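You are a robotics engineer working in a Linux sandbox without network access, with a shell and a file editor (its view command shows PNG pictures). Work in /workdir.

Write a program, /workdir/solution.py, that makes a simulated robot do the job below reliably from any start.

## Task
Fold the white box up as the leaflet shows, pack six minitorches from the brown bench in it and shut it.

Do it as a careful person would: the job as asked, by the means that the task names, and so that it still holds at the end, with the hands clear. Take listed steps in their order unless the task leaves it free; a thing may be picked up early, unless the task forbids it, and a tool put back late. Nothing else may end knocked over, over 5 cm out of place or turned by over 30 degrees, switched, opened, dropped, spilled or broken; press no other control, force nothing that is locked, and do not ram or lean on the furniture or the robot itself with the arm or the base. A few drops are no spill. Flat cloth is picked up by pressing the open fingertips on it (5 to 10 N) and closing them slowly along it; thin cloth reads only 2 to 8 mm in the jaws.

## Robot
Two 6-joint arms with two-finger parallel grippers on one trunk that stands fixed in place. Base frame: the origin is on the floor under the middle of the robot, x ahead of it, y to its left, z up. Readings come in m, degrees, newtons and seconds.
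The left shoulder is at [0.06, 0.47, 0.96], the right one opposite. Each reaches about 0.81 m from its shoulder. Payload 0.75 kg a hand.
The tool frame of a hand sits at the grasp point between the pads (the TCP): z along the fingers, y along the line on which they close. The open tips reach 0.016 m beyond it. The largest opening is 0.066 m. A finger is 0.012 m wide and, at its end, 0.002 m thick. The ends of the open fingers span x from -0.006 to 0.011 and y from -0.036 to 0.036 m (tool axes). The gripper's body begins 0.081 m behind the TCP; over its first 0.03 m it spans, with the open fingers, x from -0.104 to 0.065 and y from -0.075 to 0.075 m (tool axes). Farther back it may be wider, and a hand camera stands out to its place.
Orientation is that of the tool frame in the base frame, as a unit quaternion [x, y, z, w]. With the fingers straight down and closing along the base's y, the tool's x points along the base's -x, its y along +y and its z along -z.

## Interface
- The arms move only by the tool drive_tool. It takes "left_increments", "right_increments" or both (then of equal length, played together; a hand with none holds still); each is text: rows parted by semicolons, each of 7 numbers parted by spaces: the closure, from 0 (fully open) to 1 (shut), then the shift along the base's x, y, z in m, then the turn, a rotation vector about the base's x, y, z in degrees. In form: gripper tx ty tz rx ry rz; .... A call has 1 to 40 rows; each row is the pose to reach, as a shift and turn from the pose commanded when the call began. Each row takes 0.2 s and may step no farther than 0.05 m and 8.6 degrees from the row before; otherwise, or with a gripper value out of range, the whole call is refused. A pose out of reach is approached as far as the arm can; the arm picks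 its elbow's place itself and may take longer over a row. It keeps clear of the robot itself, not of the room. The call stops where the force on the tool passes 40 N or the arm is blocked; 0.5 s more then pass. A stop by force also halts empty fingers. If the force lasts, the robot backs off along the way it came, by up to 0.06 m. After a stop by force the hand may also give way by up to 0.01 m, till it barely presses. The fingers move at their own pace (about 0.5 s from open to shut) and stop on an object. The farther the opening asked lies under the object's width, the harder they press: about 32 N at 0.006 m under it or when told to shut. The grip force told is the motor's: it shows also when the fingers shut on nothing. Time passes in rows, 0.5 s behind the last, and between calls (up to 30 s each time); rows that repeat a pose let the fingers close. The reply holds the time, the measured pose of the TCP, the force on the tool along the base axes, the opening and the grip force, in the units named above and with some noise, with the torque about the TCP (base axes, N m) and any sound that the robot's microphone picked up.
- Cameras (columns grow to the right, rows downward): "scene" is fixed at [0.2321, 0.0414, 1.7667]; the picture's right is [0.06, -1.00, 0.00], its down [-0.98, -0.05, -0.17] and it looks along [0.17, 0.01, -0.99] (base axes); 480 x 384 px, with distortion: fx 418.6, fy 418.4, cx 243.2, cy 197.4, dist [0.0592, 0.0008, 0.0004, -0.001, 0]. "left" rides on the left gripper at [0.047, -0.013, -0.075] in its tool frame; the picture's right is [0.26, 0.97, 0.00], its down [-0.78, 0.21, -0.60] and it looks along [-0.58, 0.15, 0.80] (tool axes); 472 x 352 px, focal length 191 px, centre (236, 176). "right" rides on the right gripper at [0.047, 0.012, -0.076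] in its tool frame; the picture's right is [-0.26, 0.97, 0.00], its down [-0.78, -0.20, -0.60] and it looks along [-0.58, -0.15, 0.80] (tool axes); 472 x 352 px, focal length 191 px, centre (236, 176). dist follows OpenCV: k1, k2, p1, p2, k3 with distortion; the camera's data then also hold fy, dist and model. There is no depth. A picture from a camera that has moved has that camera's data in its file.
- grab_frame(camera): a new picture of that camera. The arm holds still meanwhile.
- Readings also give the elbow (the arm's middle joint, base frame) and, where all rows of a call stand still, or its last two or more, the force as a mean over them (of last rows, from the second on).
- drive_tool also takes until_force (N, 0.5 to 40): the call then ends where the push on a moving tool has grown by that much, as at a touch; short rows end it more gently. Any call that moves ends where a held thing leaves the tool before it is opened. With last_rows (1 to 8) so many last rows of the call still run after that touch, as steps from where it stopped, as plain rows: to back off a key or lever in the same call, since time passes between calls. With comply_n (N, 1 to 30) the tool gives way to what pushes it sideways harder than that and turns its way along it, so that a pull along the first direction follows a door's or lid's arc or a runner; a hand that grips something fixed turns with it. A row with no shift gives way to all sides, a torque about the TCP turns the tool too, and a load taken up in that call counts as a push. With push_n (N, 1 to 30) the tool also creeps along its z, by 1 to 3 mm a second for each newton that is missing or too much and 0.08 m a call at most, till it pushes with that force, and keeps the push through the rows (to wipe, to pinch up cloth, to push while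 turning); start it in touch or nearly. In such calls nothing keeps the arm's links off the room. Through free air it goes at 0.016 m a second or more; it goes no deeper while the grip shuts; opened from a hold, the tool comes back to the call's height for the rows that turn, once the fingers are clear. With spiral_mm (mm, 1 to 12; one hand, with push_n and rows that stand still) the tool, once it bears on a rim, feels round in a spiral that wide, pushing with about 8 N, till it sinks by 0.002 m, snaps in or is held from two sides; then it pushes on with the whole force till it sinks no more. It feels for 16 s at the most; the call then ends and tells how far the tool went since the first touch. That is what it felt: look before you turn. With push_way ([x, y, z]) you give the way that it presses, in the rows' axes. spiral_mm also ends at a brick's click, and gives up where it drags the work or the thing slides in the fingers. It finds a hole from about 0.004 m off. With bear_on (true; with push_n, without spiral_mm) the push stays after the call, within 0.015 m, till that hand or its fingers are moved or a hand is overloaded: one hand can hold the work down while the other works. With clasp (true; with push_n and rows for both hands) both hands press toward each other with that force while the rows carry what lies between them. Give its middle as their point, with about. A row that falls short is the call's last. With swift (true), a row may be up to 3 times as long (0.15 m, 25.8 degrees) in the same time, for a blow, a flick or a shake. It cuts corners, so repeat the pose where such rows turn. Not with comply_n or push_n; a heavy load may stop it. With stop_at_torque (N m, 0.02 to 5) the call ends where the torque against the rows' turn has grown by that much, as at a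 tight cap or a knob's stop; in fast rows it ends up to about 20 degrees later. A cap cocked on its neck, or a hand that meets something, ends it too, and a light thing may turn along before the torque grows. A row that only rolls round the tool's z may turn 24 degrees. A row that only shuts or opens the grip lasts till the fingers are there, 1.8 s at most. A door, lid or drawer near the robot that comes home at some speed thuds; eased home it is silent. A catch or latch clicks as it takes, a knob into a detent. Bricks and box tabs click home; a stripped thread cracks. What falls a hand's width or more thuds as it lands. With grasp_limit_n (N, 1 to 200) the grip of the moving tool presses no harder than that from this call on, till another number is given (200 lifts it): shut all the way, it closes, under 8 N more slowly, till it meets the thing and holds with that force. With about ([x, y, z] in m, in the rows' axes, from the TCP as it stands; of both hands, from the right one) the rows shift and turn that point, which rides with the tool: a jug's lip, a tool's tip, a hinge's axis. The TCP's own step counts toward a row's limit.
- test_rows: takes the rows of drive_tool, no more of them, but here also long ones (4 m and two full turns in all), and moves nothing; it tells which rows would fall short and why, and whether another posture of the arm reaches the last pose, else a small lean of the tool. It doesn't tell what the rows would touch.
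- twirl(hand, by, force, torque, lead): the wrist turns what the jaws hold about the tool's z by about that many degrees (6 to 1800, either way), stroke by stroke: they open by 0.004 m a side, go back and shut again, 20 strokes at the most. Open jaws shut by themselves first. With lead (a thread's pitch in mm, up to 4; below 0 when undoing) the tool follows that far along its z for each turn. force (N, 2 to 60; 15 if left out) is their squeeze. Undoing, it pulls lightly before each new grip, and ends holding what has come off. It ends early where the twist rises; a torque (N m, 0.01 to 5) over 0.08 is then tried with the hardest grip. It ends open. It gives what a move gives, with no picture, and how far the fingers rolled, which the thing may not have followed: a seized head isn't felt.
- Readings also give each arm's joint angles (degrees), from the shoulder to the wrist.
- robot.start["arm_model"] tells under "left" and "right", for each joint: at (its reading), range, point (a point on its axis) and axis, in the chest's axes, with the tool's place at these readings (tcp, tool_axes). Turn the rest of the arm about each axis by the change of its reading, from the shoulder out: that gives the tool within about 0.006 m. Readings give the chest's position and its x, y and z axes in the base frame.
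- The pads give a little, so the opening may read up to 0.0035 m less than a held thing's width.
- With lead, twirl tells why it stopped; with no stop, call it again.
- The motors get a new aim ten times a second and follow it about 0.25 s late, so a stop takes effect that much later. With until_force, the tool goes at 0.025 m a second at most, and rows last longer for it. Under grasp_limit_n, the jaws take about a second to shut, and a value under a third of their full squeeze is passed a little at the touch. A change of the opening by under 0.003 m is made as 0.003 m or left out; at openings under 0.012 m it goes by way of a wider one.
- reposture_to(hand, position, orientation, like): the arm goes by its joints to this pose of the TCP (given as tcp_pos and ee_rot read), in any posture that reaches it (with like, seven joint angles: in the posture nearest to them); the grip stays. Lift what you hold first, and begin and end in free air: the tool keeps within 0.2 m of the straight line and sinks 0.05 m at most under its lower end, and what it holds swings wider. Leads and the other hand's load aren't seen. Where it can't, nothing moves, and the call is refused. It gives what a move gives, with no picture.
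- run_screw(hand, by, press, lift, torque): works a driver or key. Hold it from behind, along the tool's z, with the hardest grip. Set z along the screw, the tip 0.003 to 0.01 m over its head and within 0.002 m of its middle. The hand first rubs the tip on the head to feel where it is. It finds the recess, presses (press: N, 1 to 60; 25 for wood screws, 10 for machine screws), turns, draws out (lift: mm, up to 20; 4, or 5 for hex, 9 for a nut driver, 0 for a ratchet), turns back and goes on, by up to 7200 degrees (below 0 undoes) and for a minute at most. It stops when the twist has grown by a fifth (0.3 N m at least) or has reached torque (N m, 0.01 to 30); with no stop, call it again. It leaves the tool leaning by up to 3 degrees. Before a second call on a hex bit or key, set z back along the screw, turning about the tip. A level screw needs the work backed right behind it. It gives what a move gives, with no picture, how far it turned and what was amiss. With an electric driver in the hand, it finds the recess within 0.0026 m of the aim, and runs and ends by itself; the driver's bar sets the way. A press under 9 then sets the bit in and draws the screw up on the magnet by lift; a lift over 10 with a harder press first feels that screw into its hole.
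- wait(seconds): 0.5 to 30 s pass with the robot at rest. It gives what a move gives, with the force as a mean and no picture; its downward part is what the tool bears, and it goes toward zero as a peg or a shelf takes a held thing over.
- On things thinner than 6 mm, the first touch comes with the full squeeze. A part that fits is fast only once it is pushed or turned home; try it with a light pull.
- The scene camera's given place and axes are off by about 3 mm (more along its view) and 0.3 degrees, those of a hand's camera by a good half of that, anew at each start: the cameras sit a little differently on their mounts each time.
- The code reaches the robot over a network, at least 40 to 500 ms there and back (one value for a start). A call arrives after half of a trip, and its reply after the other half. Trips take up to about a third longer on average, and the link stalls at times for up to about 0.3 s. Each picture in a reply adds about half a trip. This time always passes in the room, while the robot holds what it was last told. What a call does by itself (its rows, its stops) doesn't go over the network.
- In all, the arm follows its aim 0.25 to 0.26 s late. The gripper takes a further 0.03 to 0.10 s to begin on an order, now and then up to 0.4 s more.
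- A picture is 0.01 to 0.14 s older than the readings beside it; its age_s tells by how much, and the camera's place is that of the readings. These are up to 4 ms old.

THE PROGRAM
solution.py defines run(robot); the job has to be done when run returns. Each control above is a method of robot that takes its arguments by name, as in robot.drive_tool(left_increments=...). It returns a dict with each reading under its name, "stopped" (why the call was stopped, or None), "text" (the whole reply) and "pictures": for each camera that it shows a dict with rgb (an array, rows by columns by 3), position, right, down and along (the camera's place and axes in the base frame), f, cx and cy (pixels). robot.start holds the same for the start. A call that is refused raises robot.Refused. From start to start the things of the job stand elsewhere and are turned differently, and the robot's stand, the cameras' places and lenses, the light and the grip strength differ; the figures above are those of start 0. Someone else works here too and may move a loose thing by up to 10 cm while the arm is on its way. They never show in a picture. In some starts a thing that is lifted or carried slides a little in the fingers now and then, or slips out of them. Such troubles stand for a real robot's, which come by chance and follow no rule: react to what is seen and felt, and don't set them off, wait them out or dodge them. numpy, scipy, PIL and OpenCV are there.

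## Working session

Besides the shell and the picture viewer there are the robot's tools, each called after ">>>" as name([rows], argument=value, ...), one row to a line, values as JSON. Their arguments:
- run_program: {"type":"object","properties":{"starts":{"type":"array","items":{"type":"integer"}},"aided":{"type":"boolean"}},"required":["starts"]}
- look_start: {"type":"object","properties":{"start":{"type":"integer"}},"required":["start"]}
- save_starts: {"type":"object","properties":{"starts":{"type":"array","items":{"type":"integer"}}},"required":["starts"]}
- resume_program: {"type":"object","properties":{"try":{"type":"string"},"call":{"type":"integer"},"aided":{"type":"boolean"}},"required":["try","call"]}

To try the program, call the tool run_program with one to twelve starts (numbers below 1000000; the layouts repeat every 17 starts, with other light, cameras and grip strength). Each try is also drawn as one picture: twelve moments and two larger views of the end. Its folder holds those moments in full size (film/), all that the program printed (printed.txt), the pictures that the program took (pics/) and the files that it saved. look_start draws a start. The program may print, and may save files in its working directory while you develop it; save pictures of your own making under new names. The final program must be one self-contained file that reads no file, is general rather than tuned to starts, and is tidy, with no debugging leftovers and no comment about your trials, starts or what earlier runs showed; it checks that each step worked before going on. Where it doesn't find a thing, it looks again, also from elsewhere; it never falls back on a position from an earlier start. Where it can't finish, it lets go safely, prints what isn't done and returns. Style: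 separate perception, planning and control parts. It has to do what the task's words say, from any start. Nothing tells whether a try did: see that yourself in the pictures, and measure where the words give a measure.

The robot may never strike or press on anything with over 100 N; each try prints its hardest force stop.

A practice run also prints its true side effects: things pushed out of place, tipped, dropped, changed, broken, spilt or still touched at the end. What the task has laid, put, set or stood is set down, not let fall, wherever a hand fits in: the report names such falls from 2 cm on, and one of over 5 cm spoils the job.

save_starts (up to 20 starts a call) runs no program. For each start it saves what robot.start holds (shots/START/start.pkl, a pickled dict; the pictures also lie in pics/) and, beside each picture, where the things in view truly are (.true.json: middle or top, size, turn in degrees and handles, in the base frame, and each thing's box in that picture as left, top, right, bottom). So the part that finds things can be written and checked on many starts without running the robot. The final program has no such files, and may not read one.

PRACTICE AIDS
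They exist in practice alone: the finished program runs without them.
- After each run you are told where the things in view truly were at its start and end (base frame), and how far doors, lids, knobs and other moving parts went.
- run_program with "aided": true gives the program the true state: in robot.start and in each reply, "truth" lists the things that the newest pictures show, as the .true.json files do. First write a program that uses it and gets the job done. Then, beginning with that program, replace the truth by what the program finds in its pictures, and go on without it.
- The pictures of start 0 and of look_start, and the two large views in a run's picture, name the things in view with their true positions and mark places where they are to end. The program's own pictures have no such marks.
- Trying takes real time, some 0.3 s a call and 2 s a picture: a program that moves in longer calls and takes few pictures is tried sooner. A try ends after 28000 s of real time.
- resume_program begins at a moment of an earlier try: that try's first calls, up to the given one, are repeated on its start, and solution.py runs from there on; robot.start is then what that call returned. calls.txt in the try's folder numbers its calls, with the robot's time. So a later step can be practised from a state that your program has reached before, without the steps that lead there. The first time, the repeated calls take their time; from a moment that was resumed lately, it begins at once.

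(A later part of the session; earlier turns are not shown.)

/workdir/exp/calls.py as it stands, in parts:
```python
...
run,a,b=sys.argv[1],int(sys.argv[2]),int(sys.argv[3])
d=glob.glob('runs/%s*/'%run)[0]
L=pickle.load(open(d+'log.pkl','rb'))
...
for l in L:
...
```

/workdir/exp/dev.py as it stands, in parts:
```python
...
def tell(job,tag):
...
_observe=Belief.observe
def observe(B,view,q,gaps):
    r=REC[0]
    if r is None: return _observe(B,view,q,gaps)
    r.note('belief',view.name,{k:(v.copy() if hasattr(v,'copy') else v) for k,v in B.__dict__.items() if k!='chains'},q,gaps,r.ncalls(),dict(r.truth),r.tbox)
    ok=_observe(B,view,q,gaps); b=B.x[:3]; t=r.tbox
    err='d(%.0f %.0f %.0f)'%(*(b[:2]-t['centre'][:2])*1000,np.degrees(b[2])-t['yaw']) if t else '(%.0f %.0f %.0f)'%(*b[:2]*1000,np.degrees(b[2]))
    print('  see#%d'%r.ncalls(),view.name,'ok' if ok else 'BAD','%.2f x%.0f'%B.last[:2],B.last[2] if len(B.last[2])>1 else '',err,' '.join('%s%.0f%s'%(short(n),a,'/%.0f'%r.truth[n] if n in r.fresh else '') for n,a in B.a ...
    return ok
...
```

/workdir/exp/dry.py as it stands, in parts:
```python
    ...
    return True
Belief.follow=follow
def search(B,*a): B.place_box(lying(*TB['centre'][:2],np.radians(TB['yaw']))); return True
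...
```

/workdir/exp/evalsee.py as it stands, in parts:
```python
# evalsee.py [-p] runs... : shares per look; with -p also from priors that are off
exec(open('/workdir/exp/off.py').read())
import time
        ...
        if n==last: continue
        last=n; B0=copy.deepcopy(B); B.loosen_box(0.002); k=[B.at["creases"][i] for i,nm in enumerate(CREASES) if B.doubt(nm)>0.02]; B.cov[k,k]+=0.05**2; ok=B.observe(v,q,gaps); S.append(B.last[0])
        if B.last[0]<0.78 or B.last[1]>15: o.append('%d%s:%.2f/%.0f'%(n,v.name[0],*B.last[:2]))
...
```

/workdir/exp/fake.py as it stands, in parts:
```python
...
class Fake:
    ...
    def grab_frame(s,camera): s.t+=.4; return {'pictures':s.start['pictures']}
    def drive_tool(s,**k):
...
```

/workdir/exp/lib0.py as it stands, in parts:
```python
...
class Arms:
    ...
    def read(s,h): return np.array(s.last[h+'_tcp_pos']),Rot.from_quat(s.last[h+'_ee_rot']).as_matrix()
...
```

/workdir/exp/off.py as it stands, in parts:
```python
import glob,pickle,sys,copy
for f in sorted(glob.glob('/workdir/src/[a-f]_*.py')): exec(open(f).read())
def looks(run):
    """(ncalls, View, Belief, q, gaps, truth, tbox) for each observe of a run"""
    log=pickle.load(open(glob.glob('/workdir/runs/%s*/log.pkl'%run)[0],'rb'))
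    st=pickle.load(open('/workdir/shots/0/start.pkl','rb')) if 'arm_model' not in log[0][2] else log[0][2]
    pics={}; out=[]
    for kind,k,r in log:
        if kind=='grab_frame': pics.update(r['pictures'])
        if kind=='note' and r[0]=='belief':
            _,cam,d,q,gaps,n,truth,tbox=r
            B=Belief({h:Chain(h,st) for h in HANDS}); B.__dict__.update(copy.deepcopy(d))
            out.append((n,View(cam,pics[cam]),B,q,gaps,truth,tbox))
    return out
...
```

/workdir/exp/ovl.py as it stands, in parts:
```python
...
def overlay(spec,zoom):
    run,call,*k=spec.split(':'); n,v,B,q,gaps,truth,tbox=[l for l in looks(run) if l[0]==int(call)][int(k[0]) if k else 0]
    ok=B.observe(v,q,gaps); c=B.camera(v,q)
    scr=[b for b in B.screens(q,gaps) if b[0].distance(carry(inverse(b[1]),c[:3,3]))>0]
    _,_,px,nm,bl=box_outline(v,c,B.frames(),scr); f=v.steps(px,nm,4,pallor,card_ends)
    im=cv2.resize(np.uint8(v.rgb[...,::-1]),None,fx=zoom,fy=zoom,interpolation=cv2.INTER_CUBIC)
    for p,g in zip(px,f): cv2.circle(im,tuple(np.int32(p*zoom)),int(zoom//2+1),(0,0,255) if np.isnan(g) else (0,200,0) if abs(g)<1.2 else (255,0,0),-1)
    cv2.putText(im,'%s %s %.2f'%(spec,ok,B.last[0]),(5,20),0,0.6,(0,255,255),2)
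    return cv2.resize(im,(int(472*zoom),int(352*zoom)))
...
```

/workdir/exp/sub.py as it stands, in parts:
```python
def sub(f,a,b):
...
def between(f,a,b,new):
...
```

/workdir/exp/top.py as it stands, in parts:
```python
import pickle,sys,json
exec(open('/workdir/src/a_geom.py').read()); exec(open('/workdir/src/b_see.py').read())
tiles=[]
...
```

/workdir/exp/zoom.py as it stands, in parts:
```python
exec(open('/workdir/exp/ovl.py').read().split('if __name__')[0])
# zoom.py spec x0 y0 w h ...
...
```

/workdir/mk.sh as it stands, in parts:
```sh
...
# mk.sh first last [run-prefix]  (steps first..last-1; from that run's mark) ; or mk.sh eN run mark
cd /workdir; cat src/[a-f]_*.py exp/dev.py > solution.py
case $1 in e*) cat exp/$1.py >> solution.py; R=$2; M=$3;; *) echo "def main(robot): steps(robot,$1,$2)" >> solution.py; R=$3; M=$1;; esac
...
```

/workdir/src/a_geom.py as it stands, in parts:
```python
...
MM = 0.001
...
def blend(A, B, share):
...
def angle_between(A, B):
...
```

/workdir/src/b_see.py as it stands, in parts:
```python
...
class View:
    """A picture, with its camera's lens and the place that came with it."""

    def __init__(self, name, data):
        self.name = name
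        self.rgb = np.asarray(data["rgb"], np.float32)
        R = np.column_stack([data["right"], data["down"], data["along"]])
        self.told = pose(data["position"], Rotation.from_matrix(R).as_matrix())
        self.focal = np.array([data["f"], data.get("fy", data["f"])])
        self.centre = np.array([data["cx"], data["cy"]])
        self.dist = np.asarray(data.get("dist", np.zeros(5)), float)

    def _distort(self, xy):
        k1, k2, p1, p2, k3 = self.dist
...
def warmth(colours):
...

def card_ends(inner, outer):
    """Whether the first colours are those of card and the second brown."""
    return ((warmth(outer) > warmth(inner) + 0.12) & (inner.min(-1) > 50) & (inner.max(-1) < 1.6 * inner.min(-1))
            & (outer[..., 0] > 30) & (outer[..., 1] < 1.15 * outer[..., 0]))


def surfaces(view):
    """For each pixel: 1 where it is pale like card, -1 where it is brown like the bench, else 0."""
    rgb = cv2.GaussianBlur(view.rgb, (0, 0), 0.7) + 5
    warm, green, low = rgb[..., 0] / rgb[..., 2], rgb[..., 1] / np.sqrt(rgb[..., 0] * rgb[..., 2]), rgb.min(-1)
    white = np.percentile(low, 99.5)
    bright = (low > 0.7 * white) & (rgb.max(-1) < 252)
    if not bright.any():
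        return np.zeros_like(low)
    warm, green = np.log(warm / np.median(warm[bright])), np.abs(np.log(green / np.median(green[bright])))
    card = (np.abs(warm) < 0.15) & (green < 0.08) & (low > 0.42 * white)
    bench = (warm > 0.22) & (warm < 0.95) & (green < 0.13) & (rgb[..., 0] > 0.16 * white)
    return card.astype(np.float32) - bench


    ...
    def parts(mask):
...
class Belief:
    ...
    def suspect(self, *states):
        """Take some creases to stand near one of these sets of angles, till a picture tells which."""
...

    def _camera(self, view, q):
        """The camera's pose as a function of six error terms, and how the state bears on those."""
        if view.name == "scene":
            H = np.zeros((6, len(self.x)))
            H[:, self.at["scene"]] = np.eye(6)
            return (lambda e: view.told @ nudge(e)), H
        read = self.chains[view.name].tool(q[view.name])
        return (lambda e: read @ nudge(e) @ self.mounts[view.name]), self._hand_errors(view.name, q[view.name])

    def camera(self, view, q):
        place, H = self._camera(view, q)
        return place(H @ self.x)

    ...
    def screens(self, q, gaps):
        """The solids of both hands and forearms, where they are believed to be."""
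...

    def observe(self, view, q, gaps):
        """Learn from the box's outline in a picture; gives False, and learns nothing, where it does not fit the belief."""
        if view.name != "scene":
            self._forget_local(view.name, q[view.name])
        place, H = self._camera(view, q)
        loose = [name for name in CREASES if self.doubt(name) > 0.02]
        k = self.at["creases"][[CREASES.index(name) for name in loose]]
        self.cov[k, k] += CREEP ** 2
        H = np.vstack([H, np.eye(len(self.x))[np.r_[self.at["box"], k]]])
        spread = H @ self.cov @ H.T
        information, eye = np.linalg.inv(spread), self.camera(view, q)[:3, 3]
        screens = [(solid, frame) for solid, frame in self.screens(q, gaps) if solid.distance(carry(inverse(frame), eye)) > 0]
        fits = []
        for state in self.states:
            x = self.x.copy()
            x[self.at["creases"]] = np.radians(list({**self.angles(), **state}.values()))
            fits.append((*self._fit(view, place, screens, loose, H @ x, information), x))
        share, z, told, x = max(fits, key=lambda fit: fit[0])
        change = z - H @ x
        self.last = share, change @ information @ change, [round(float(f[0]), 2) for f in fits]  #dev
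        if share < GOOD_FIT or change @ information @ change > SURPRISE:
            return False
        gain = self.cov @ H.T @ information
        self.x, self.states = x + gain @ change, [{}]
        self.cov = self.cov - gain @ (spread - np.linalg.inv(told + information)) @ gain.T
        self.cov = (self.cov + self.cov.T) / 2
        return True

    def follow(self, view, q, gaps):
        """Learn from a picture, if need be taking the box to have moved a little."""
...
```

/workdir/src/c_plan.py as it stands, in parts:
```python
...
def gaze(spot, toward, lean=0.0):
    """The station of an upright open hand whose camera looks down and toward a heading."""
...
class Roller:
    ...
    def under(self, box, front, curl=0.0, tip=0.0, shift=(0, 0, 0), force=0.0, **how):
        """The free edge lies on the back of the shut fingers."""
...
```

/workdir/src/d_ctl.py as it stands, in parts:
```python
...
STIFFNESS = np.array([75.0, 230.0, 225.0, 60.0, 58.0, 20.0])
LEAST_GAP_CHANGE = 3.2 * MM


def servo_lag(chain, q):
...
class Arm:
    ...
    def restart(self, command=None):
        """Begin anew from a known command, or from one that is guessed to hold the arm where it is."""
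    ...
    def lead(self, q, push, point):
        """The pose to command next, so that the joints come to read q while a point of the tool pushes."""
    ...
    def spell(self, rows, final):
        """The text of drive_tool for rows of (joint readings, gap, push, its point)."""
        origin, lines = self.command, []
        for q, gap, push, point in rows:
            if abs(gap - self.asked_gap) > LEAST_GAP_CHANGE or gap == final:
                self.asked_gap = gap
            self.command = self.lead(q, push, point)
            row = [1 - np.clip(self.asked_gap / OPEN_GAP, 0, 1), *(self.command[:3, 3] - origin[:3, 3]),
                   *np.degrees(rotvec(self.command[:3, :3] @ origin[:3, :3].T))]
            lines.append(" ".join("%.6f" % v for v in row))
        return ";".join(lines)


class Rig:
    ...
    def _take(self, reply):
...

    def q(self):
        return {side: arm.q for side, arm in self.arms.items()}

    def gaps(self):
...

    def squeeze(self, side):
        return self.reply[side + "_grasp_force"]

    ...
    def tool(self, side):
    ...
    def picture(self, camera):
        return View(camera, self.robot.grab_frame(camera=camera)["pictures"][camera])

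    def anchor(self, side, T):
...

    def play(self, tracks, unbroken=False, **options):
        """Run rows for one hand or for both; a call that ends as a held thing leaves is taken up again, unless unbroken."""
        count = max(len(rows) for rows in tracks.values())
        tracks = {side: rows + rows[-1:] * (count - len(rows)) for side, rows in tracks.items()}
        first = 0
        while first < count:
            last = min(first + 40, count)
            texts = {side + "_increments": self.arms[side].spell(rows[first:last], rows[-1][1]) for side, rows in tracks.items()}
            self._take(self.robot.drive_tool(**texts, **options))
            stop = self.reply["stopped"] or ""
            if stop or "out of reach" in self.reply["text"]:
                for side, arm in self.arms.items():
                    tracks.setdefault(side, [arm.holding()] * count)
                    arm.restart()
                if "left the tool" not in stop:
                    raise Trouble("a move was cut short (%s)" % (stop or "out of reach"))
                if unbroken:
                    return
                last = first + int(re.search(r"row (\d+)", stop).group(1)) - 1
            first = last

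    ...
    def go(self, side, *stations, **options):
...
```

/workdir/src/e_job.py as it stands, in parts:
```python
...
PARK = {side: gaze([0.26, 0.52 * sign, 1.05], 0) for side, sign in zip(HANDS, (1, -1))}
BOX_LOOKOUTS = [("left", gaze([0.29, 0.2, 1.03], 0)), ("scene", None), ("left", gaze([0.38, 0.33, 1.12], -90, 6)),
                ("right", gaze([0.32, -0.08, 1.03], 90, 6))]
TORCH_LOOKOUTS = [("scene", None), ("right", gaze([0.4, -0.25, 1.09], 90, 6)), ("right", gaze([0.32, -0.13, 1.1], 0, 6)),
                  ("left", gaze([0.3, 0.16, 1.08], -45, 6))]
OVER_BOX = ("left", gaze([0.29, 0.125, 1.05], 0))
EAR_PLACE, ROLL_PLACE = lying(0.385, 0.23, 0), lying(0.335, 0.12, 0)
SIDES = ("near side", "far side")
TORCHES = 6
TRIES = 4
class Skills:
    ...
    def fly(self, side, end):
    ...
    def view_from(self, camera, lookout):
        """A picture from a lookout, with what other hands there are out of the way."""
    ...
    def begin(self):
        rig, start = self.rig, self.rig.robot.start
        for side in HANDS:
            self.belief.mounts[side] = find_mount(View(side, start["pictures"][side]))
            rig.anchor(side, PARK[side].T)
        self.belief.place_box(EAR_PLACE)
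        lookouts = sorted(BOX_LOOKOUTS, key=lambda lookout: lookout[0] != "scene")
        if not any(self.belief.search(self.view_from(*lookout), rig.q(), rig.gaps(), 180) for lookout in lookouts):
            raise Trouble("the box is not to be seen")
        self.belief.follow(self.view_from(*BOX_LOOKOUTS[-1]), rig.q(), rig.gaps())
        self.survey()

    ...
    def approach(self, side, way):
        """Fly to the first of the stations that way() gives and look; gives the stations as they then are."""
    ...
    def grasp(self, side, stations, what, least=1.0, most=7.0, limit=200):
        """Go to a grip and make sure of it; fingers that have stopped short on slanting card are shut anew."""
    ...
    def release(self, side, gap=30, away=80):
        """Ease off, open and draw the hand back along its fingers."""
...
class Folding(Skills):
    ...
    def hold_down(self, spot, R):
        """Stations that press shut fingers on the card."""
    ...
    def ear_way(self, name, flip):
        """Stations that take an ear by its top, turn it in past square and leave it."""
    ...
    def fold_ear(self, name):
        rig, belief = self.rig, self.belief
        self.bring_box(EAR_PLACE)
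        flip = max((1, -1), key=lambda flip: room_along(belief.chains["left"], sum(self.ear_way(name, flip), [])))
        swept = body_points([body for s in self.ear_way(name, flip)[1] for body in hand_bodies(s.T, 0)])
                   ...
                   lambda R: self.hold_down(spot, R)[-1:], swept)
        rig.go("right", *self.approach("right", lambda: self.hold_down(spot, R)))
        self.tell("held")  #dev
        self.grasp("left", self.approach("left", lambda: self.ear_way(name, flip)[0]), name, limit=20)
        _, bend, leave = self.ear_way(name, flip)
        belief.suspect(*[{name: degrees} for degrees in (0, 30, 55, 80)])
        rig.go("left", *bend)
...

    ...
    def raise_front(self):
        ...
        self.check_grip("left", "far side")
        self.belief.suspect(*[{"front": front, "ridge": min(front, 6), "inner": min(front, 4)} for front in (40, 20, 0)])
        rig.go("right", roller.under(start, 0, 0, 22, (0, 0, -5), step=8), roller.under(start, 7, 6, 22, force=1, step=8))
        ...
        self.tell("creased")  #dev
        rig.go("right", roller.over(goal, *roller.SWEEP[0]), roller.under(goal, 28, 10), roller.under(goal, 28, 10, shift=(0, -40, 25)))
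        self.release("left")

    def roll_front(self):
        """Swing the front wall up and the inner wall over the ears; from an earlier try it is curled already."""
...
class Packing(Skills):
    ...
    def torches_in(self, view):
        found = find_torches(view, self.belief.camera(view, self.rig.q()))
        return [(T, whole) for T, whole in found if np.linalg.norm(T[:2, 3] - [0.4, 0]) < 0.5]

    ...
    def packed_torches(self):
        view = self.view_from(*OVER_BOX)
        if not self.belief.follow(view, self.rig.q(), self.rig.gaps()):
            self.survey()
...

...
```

View /workdir/v/a.png

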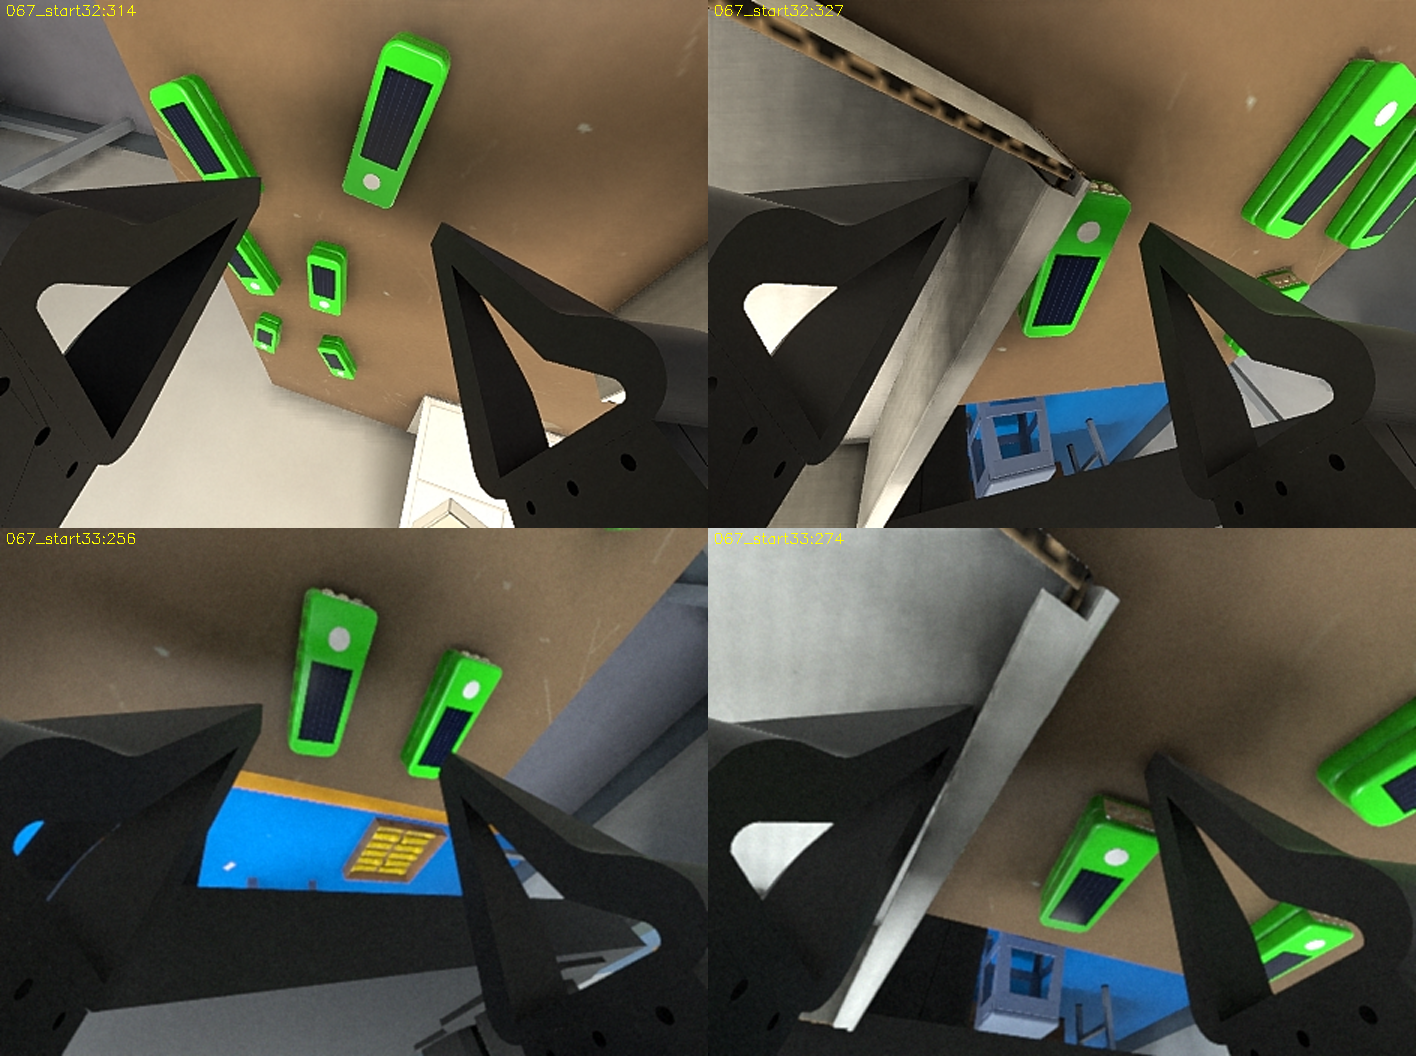

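```bash
cd /workdir && cp -r src src_old3 && cat > /tmp/e.py <<'E'
exec(open('exp/sub.py').read())
import re
# 1. a view knows how the arms stood
sub('b_see.py','''    """A picture, with its camera's lens and the place that came with it."""

    def __init__(self, name, data):
        self.name = name
''','''    """A picture, with its camera's lens and told place, and the joint readings and openings at that time."""

    def __init__(self, name, data, q=None, gaps=None):
        self.name, self.q, self.gaps = name, q, gaps
''')
s=open('src/b_see.py').read()
s=s.replace('def _camera(self, view, q):','def _camera(self, view):').replace('self._camera(view, q)','self._camera(view)')
s=s.replace('.tool(q[view.name])','.tool(view.q[view.name])').replace('(view.name, q[view.name])','(view.name, view.q[view.name])')
s=s.replace('def camera(self, view, q):','def camera(self, view):').replace('self.camera(view, q)','self.camera(view)')
s=s.replace('view, q, gaps','view').replace('self.screens(q, gaps)','self.screens(view.q, view.gaps)')
open('src/b_see.py','w').write(s)
s=open('src/e_job.py').read()
s=s.replace(', self.rig.q(), self.rig.gaps()','').replace(', rig.q(), rig.gaps()','').replace('camera(view, self.rig.q())','camera(view)')
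open('src/e_job.py','w').write(s)
between('d_ctl.py','    def q(self):','    def squeeze','')
sub('d_ctl.py','''        return View(camera, self.robot.grab_frame(camera=camera)["pictures"][camera])
''','''        return View(camera, self.robot.grab_frame(camera=camera)["pictures"][camera],
                    {side: arm.q for side, arm in self.arms.items()}, {side: arm.gap for side, arm in self.arms.items()})
''')
# 2. rows never too long; a refused call leaves the command as it was
sub('d_ctl.py','''            self.command = self.lead(q, push, point)
''','''            last, wanted = self.command, self.lead(q, push, point)
            excess = max(np.linalg.norm((wanted - last)[:3, 3]) / ROW_SHIFT, angle_between(last, wanted) / ROW_TURN)
            self.command = blend(last, wanted, 1 / excess) if excess > 1 else wanted
''')
sub('d_ctl.py','LEAST_GAP_CHANGE = 3.2 * MM\n','LEAST_GAP_CHANGE = 3.2 * MM\nROW_SHIFT, ROW_TURN = 0.049, 8.4\n')
sub('d_ctl.py','''            texts = {side + "_increments": self.arms[side].spell(rows[first:last], rows[-1][1]) for side, rows in tracks.items()}
            self._take(self.robot.drive_tool(**texts, **options))
''','''            self._drive({side: (rows[first:last], rows[-1][1]) for side, rows in tracks.items()}, options)
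''')
sub('d_ctl.py','''    def play(self, tracks''','''    def _drive(self, parts, options):
        commands = {side: self.arms[side].command for side in parts}
        texts = {side + "_increments": self.arms[side].spell(*part) for side, part in parts.items()}
        try:
            self._take(self.robot.drive_tool(**texts, **options))
        except self.robot.Refused:
            for side, command in commands.items():
                self.arms[side].restart(command)
            raise

    def play(self, tracks''')
# 3. looks at the ears
sub('e_job.py','''        rig.go("right", *self.approach("right", lambda: self.hold_down(spot, R)))
        self.tell("held")  #dev
        self.grasp("left", self.approach("left", lambda: self.ear_way(name, flip)[0]), name, limit=20)
''','''        self.fly("right", self.hold_down(spot, R)[0])
        belief.observe(rig.picture("right"))
        take = self.approach("left", lambda: self.ear_way(name, flip)[0])
        rig.go("right", *self.hold_down(spot, R))
        self.tell("held")  #dev
        self.grasp("left", take, name, limit=20)
''')
# 4. the front wall is seen from the right
sub('e_job.py','''self.belief.suspect(*[{"front": front, "ridge": min(front, 6), "inner": min(front, 4)} for front in (40, 20, 0)])''','''self.belief.suspect(*[{"front": front} for front in (40, 20, 0)])''')
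sub('e_job.py','''roller.under(goal, 28, 10, shift=(0, -40, 25)))
        self.release("left")
''','''roller.under(goal, 28, 10, shift=(0, -40, 25)))
        self.release("left")
        self.belief.follow(self.view_from(*BEFORE_BOX))
''')
sub('e_job.py','''BOX_LOOKOUTS = [("left", gaze([0.29, 0.2, 1.03], 0)), ("scene", None), ("left", gaze([0.38, 0.33, 1.12], -90, 6)),
                ("right", gaze([0.32, -0.08, 1.03], 90, 6))]
''','''OVER_BOX = ("left", gaze([0.29, 0.125, 1.05], 0))
BEFORE_BOX = ("right", gaze([0.32, -0.08, 1.03], 90, 6))
BOX_LOOKOUTS = [("left", gaze([0.29, 0.2, 1.03], 0)), ("scene", None), ("left", gaze([0.38, 0.33, 1.12], -90, 6)), BEFORE_BOX]
''')
sub('e_job.py','''1.08], -45, 6))]
OVER_BOX = ("left", gaze([0.29, 0.125, 1.05], 0))
''','''1.08], -45, 6))]
''')
s=open('src/e_job.py').read(); s=s.replace('BOX_LOOKOUTS[-1]','BEFORE_BOX'); open('src/e_job.py','w').write(s)
# harness
s=open('exp/dev.py').read()
s=s.replace('def observe(B,view,q,gaps):','def observe(B,view):\n    q,gaps=view.q,view.gaps').replace('_observe(B,view,q,gaps)','_observe(B,view)'); open('exp/dev.py','w').write(s)
s=open('exp/off.py').read(); s=s.replace('View(cam,pics[cam])','View(cam,pics[cam],q,gaps)'); open('exp/off.py','w').write(s)
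for f in ('exp/ovl.py','exp/evalsee.py'):
    s=open(f).read(); s=s.replace('(v,q,gaps)','(v)').replace('camera(v,q)','camera(v)'); open(f,'w').write(s)
E
python3 /tmp/e.py && grep -n "q()\|gaps()" src/*.py; ./mk.sh 0 99 && python3 exp/dry.py 8 | tail -40
```

```text
      far 194 time 12
STEP 0 make room for the box 0s
      far 194 time 18
STEP 1 fold up the side walls 0s
      far 567 time 102
STEP 2 fold in the far back ear 0sTraceback (most recent call last):
  File "/workdir/exp/dry.py", line 64, in <module>
    main(Dry())
    ~~~~^^^^^^^
  File "<string>", line 2239, in main
  File "<string>", line 2229, in steps
  File "<string>", line 1491, in carry_out
  File "<string>", line 1659, in fold_ear
  File "<string>", line 2206, in observe
AttributeError: 'FV' object has no attribute 'q'
```

```bash
cd /workdir && for d in runs/067_*; do echo $d $(grep -c "see#" $d/trace.txt) $(awk '/^STEP/{s=$2} /see#.*BAD/{printf "%s:%s%s ", s, substr($2,1,1), $4}' $d/trace.txt | cut -c1-260); done; awk '/STEP 11/,/STEP 12/' runs/067_start20/trace.txt | cut -c1-220
```

```text
runs/067_start17 72 2:r0.32 2:r0.38 2:r0.38 2:r0.39 2:r0.32 2:r0.36 2:r0.38 2:r0.41 14:r0.57 14:r0.58
runs/067_start18 73 2:r0.28 2:r0.35 2:r0.33 2:r0.33 2:r0.53 2:r0.53 2:r0.53 2:r0.48
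runs/067_start2 68 2:r0.40 2:r0.30 2:r0.32 2:r0.31 2:r0.34 2:r0.38 2:r0.38 2:r0.38 14:r0.39 14:r0.59
runs/067_start20 72 2:r0.38 2:r0.38 2:r0.40 2:r0.40 2:r0.38 2:r0.42 2:r0.46 2:r0.45
runs/067_start21 68 2:r0.34 2:r0.52 2:r0.54 2:r0.56 2:r0.37 2:r0.51 2:r0.49 2:r0.51 14:r0.52
runs/067_start22 168 4:l0.52 4:l0.52 4:l0.48 4:l0.48 4:l0.51 4:l0.50 4:l0.49 4:l0.49 13:l0.51 13:l0.59 13:l0.60 13:l0.58 13:l0.58 13:l0.52 13:l0.54 13:l0.53 13:l0.52 13:l0.55 13:l0.58 13:l0.51 13:l0.53 13:l0.55 13:l0.56 13:l0.60 13:l0.58 13:l0.51 13:l0.56 13:l0.56 13:l0.55 13:l0.5
runs/067_start24 80 2:r0.31 2:r0.24 2:r0.22 2:r0.22 2:r0.36 2:r0.20 2:r0.20 2:r0.18 14:r0.41 14:r0.58
runs/067_start25 75 2:r0.35 2:r0.50 2:r0.44 2:r0.43 2:r0.35 2:r0.49 2:r0.56 2:r0.56 14:r0.56
runs/067_start26 61
runs/067_start30 69 2:r0.31 2:r0.25 2:r0.32 2:r0.31 2:r0.40 2:r0.33 2:r0.39 2:r0.39
runs/067_start32 87 2:r0.36 2:r0.54 2:r0.55 2:r0.58 2:r0.48 2:r0.57 13:l0.16 13:l0.17 13:l0.50
runs/067_start33 83 2:r0.29 2:r0.29 2:r0.35 2:r0.37 2:r0.32 2:r0.44 2:r0.45 2:r0.43 13:l0.05 13:l0.05 13:l0.06 13:l0.58 13:l0.55 13:l0.56 13:l0.55
STEP 11 fold in the near wing 649s
  see#225 right ok 1.00 x1  d(-2 1 -0) back36 flap-5 NBE92/91 FBE92 FW88
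#226 661s took front wall r[-11 -83  15] e[-1  0  1] g8.5/23 F3 | 339 122 742 y0 t0 NS89 NFE90 NBE91 front90 ridge88 inner93 FS89 FFE90
#232 674s took near wing l[-130  234  108] e[0 0 0] g2.1/23 F0 r[ -6 -86  15] e[ 4 -2  1] g8.5/23 F13 | 341 116 741 y-17 t0 NS89 NFE90 front90 ridge88 inner93 FS89 FFE90
   #233 SAYS ['stopped in row 35 (left hand): the held thing left the tool; the commanded pose is now the measured one']
#234 686s bent l[-66 229 117] e[0 0 1] g0.0/18 F2 r[ -5 -86  15] e[ 5 -2  1] g8.5/23 F13 | 343 115 741 y-18 t0 NFE90 front90 ridge88 inner93 NW54 flap-6 FFE90
A mishap (fold in the near wing): the left hand does not hold the near wing.
  see#241 left ok 0.87 x18 [0.69, 0.87, 0.86, 0.84] d(-1 1 1) back28/27 flap-4 NBE92/91 NW55/54 FBE92 FW89/89
  see#243 left ok 0.63 x0  d(-1 1 1) back29/27 flap-4 NBE92 NW55 FBE92/92 FW89/89
#244 716s took far side l[102   1  16] e[1 1 3] g2.1/23 F1 | 344 117 742 y-18 t0 NBE91 front89 ridge86 back27 inner93 FBE92 FS89 FFE90
  see#248 left ok 0.97 x2  d(-2 -1 -0) back28/27 flap-4/-6 NBE92/91 NW55/54 FBE92/92 FW89/89
  see#250 right ok 1.00 x0  d(-2 -0 -0) back28 flap-4 NBE92/91 NW55 FBE92 FW89
#251 736s took front wall r[-11 -82  14] e[-1  1  0] g8.5/23 F2 | 338 121 742 y-1 t0 NS89 NFE90 NBE91 front90 ridge86 inner94 FS89 FFE90
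#256 748s took near wing l[-117  237  108] e[-1  1 -1] g2.1/23 F0 r[ -7 -84  14] e[ 3 -1  0] g8.5/23 F14 | 340 118 741 y-10 t0 NS89 NFE90 front90 ridge86 inner94 NW53 flap-6 FFE90
#257 757s bent l[-66 246  93] e[ 0  2 -1] g2.5/23 F2 r[ -7 -84  14] e[ 3 -1  0] g8.5/23 F13 | 340 119 741 y-10 t0 NFE90 front90 ridge86 inner94 NW157 flap-16 FFE90
  see#264 left ok 0.93 x1  d(-3 0 0) back28/28 flap-5/-6 NBE92/91 NW90/89 FBE92/92 FW89/89
MARK 12 264
STEP 12 fold in the flap 776s
```

```bash
cd /workdir && sed -i 's/^Belief.follow=follow/Belief.follow=Belief.observe=follow/' exp/dry.py && python3 exp/dry.py 8 | tail -32 | cut -c1-100 | tr '\n' ';'; grep -h "see#.*BAD" runs/067_start22/trace.txt | head -2; for s in 2 24 21; do awk '/STEP 14/,0' runs/067_start$s/trace.txt | grep see | cut -c1-200; done
```

```text
STEP 6 make room for the box 0s;      far 194 time 274;STEP 7 fold up the front wall 0s;      far 533 time 324;STEP 8 roll the inner wall in 0s;   CLEARANCE 8 let go ['right'];Not yet done: roll the inner wall in.;   CLEARANCE 8 let go ['right'];      far 483 time 458;STEP 9 raise the back wall and the lid 0s;      far 407 time 498;STEP 10 fold in the far wing 0s;      far 535 time 553;STEP 11 fold in the near wing 0s;      far 435 time 607;STEP 12 fold in the flap 0s;      far 393 time 656;STEP 13 pack six torches 0s;   laid right [370. -50.] ((0, 1), 0);   laid left [376. 164.] ((-15, -1), 0);   laid right [330. -20.] ((0, 1), 0);   laid left [294. 164.] ((0, 1), 0);   laid right [370. -20.] ((-15, -1), 0);   laid left [376. 123.] ((0, -1), 7);   laid right [294. 123.] ((0, 1), 14);   laid right [370. -50.] ((0, 1), 0);   laid left [376.  82.] ((0, -1), 0);   laid right [294.  82.] ((-15, 1), 0);      far 484 time 974;STEP 14 shut the box 0s;      far 411 time 1044;The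 end;  see#108 left BAD 0.52 x1  d(-1 2 -0) NS65/65 FS67 FFE77/79 FBE93
  see#108 left BAD 0.52 x0  d(-1 2 -0) NS65/65 FS67 FFE77/79 FBE93
  see#361 right ok 0.71 x3  d(-5 5 -0) back32 lid4/2 flap70/68 NBE93 NW90/89 FBE92 FW90/89
  see#376 left ok 0.73 x1 [0.73, 0.37, 0.67, 0.58, 0.34] d(-3 3 1) back88/88 lid92/93 flap70/86 NBE93/91 NW90/89 FBE92 FW90
  see#379 right BAD 0.39 x5  d(-3 3 1) back88 lid92/93 flap70/86 NBE93 NW90/89 FBE92 FW90/89
  see#379 right BAD 0.59 x1  d(-3 3 1) back88 lid92/93 flap70/86 NBE93 NW90/89 FBE92 FW90/89
  see#382 left ok 0.99 x0  d(-9 3 1) back88/88 lid92/93 flap70 NBE93/91 NW90/89 FBE92/91 FW90/89
  see#440 right ok 0.72 x1  d(-4 0 -0) back31 lid3/1 flap70/68 NBE91 NW92/89 FBE92 FW90/89
  see#455 left ok 0.71 x1 [0.71, 0.41, 0.53, 0.39, 0.42] d(-2 -1 0) back88/88 lid92/93 flap70/87 NBE91/90 NW92/89 FBE92 FW90
  see#458 right BAD 0.41 x2  d(-2 -1 0) back88 lid92/93 flap70/87 NBE91 NW92/89 FBE92 FW90/89
  see#458 right BAD 0.58 x2  d(-2 -1 0) back88 lid92/93 flap70/87 NBE91 NW92/89 FBE92 FW90/89
  see#461 left ok 0.99 x0  d(-6 -1 0) back88/88 lid92/93 flap70 NBE91/90 NW92/89 FBE92/90 FW90/89
  see#379 right ok 0.76 x4  d(1 1 -0) back31 lid4/2 flap69/69 NBE91 NW91/89 FBE92 FW89/88
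  see#394 left ok 0.70 x1 [0.7, 0.38, 0.5, 0.4, 0.42] d(3 1 0) back88/88 lid92/93 flap69/87 NBE91/91 NW91/89 FBE92 FW89
  see#397 right BAD 0.52 x4  d(3 1 0) back88 lid92/93 flap69/87 NBE91 NW91/89 FBE92 FW89/88
  see#397 right ok 0.61 x2  d(3 4 -0) back88 lid92/93 flap69/87 NBE91 NW91/89 FBE92 FW89/88
  see#400 left ok 0.99 x12  d(-0 3 0) back88/88 lid92/93 flap69 NBE90/91 NW91/89 FBE92/91 FW90/88
```

```bash
cd /workdir && python3 exp/ovl.py 1.5 067_start22:108 067_start2:376 067_start2:379 067_start2:382 067_start30:$(grep -m1 "right BAD" runs/067_start30/trace.txt | sed 's/.*see#\([0-9]*\).*/\1/') 067_start2:361
```

```text
Traceback (most recent call last):
  File "/workdir/exp/ovl.py", line 13, in <module>
    o=[overlay(a,float(sys.argv[1])) for a in sys.argv[2:]]
       ~~~~~~~^^^^^^^^^^^^^^^^^^^^^^
  File "/workdir/exp/ovl.py", line 4, in overlay
    run,call,*k=spec.split(':'); n,v,B,q,gaps,truth,tbox=[l for l in looks(run) if l[0]==int(call)][int(k[0]) if k else 0]
                                                         ~~~~~~~~~~~~~~~~~~~~~~~~~~~~~~~~~~~~~~~~~~^^^^^^^^^^^^^^^^^^^^^^^
IndexError: list index out of range
```

View /workdir/v/a.png

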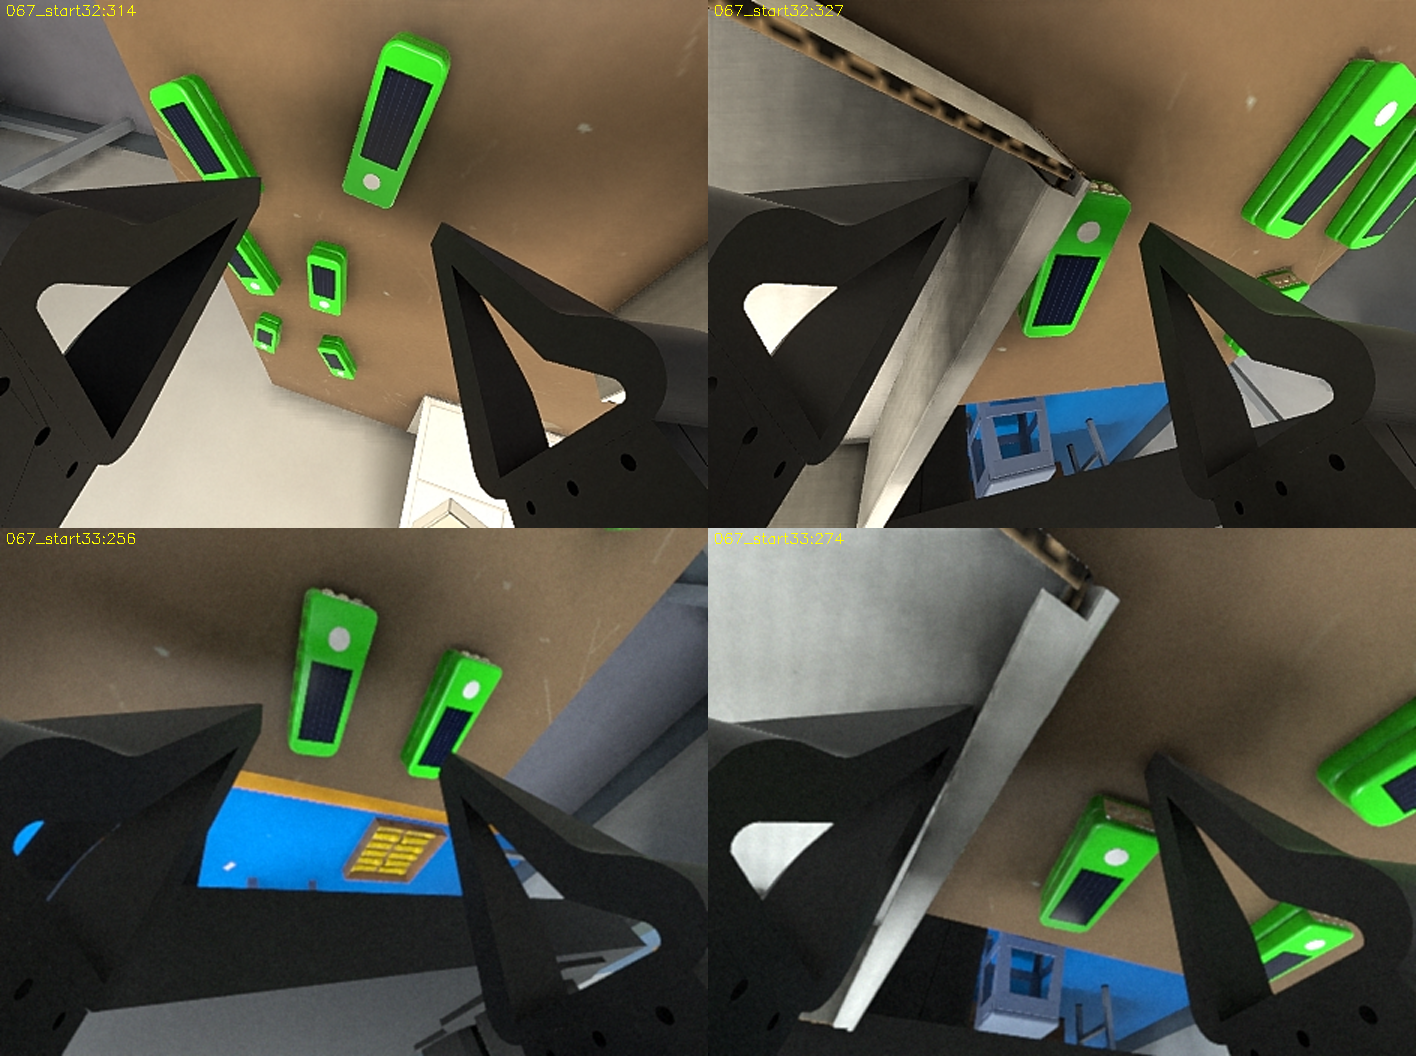

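```bash
cd /workdir && cat >> exp/off.py <<'E'
_glob=glob.glob
def _g(p):
    exact=_glob(p.replace('*',''))
    return exact or sorted(_glob(p))
glob.glob=_g
E
sed -i "s#^d=glob.glob('runs/%s\*/'%run)\[0\]#d=sorted(glob.glob('runs/%s*/'%run),key=len)[0]#" exp/calls.py
python3 exp/ovl.py 1.5 067_start22:108 067_start2:376 067_start2:379 067_start2:382 067_start30:$(grep -m1 "right BAD" runs/067_start30/trace.txt | sed 's/.*see#\([0-9]*\).*/\1/') 067_start2:361 && echo done
```

```text
done
```

View /workdir/v/a.png

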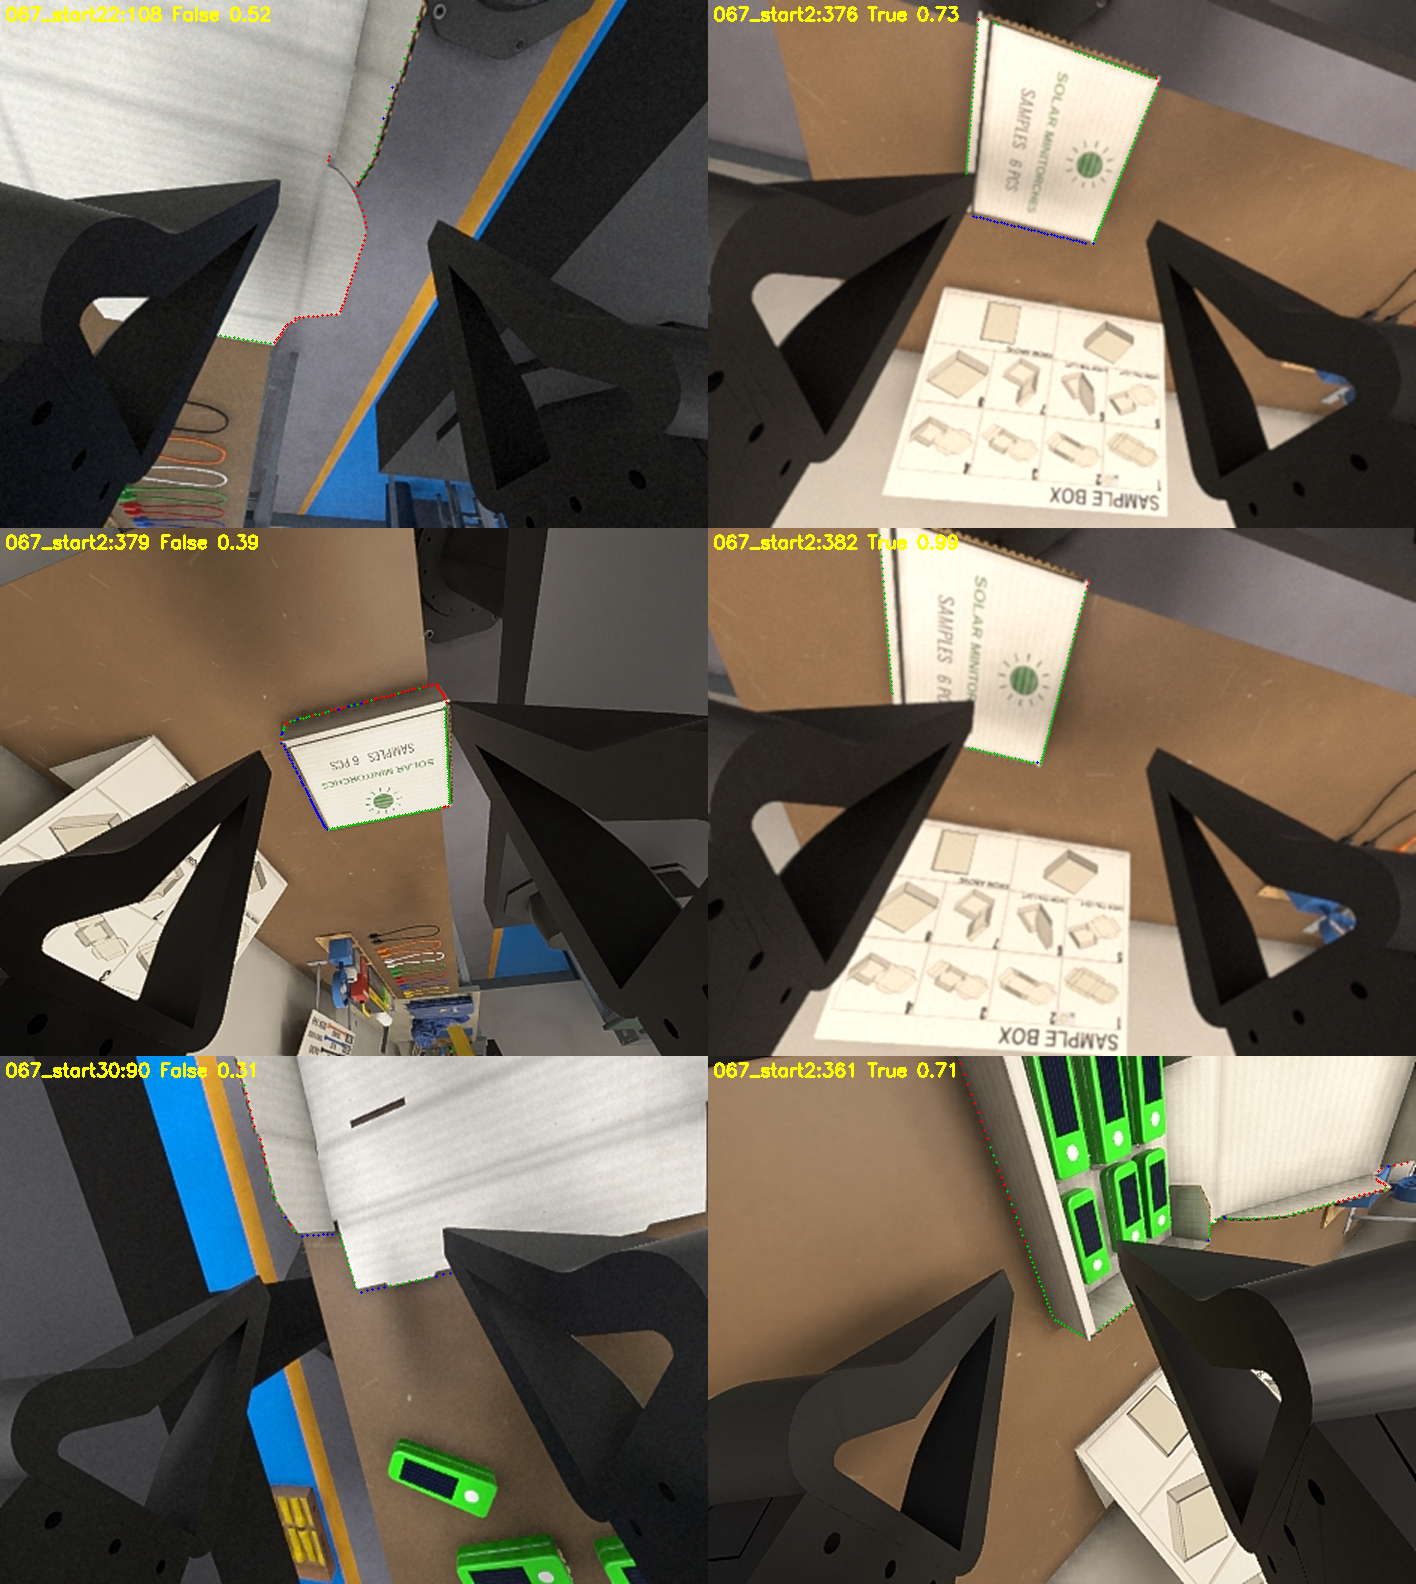

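```bash
cd /workdir && R="067_start22 067_start2 067_start24 067_start33 067_start26 067_start18"; (python3 exp/evalsee.py -p $R > /tmp/v0.txt 2>&1 &) ; mkdir -p /tmp/alt && cp src/*.py /tmp/alt/ && python3 - <<'E'
s=open('/tmp/alt/b_see.py').read()
a=s.index('def card_ends'); b=s.index('def surfaces')
s=s[:a]+'''def card_ends(inner, outer):
    """Whether the first colours are those of card, and the second brown or the bluish grey of the floor."""
    warmer = warmth(outer) - warmth(inner)
    brown = (warmer > 0.12) & (outer[..., 1] < 1.15 * outer[..., 0])
    floor = (outer[..., 2] / (outer[..., 1] + 1) > 1.09 * inner[..., 2] / (inner[..., 1] + 1)) & (outer[..., 1] < 0.8 * inner[..., 1])
    return (brown | floor) & (inner.min(-1) > 50) & (inner.max(-1) < 1.6 * inner.min(-1)) & (outer[..., 0] > 30)


'''+s[b:]
open('/tmp/alt/b_see.py','w').write(s)
E
sed "s#/workdir/src/#/tmp/alt/#" exp/off.py > /tmp/off_alt.py; sed "s#/workdir/exp/off.py#/tmp/off_alt.py#" exp/evalsee.py > /tmp/ev_alt.py; python3 /tmp/ev_alt.py -p $R > /tmp/v1.txt 2>&1; sleep 15; cut -c1-700 /tmp/v0.txt; echo; cut -c1-700 /tmp/v1.txt
```

```text
Still running in the background as job /tmp/bash_jobs.1000/9e49f2541d1a (pid 10136).
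```

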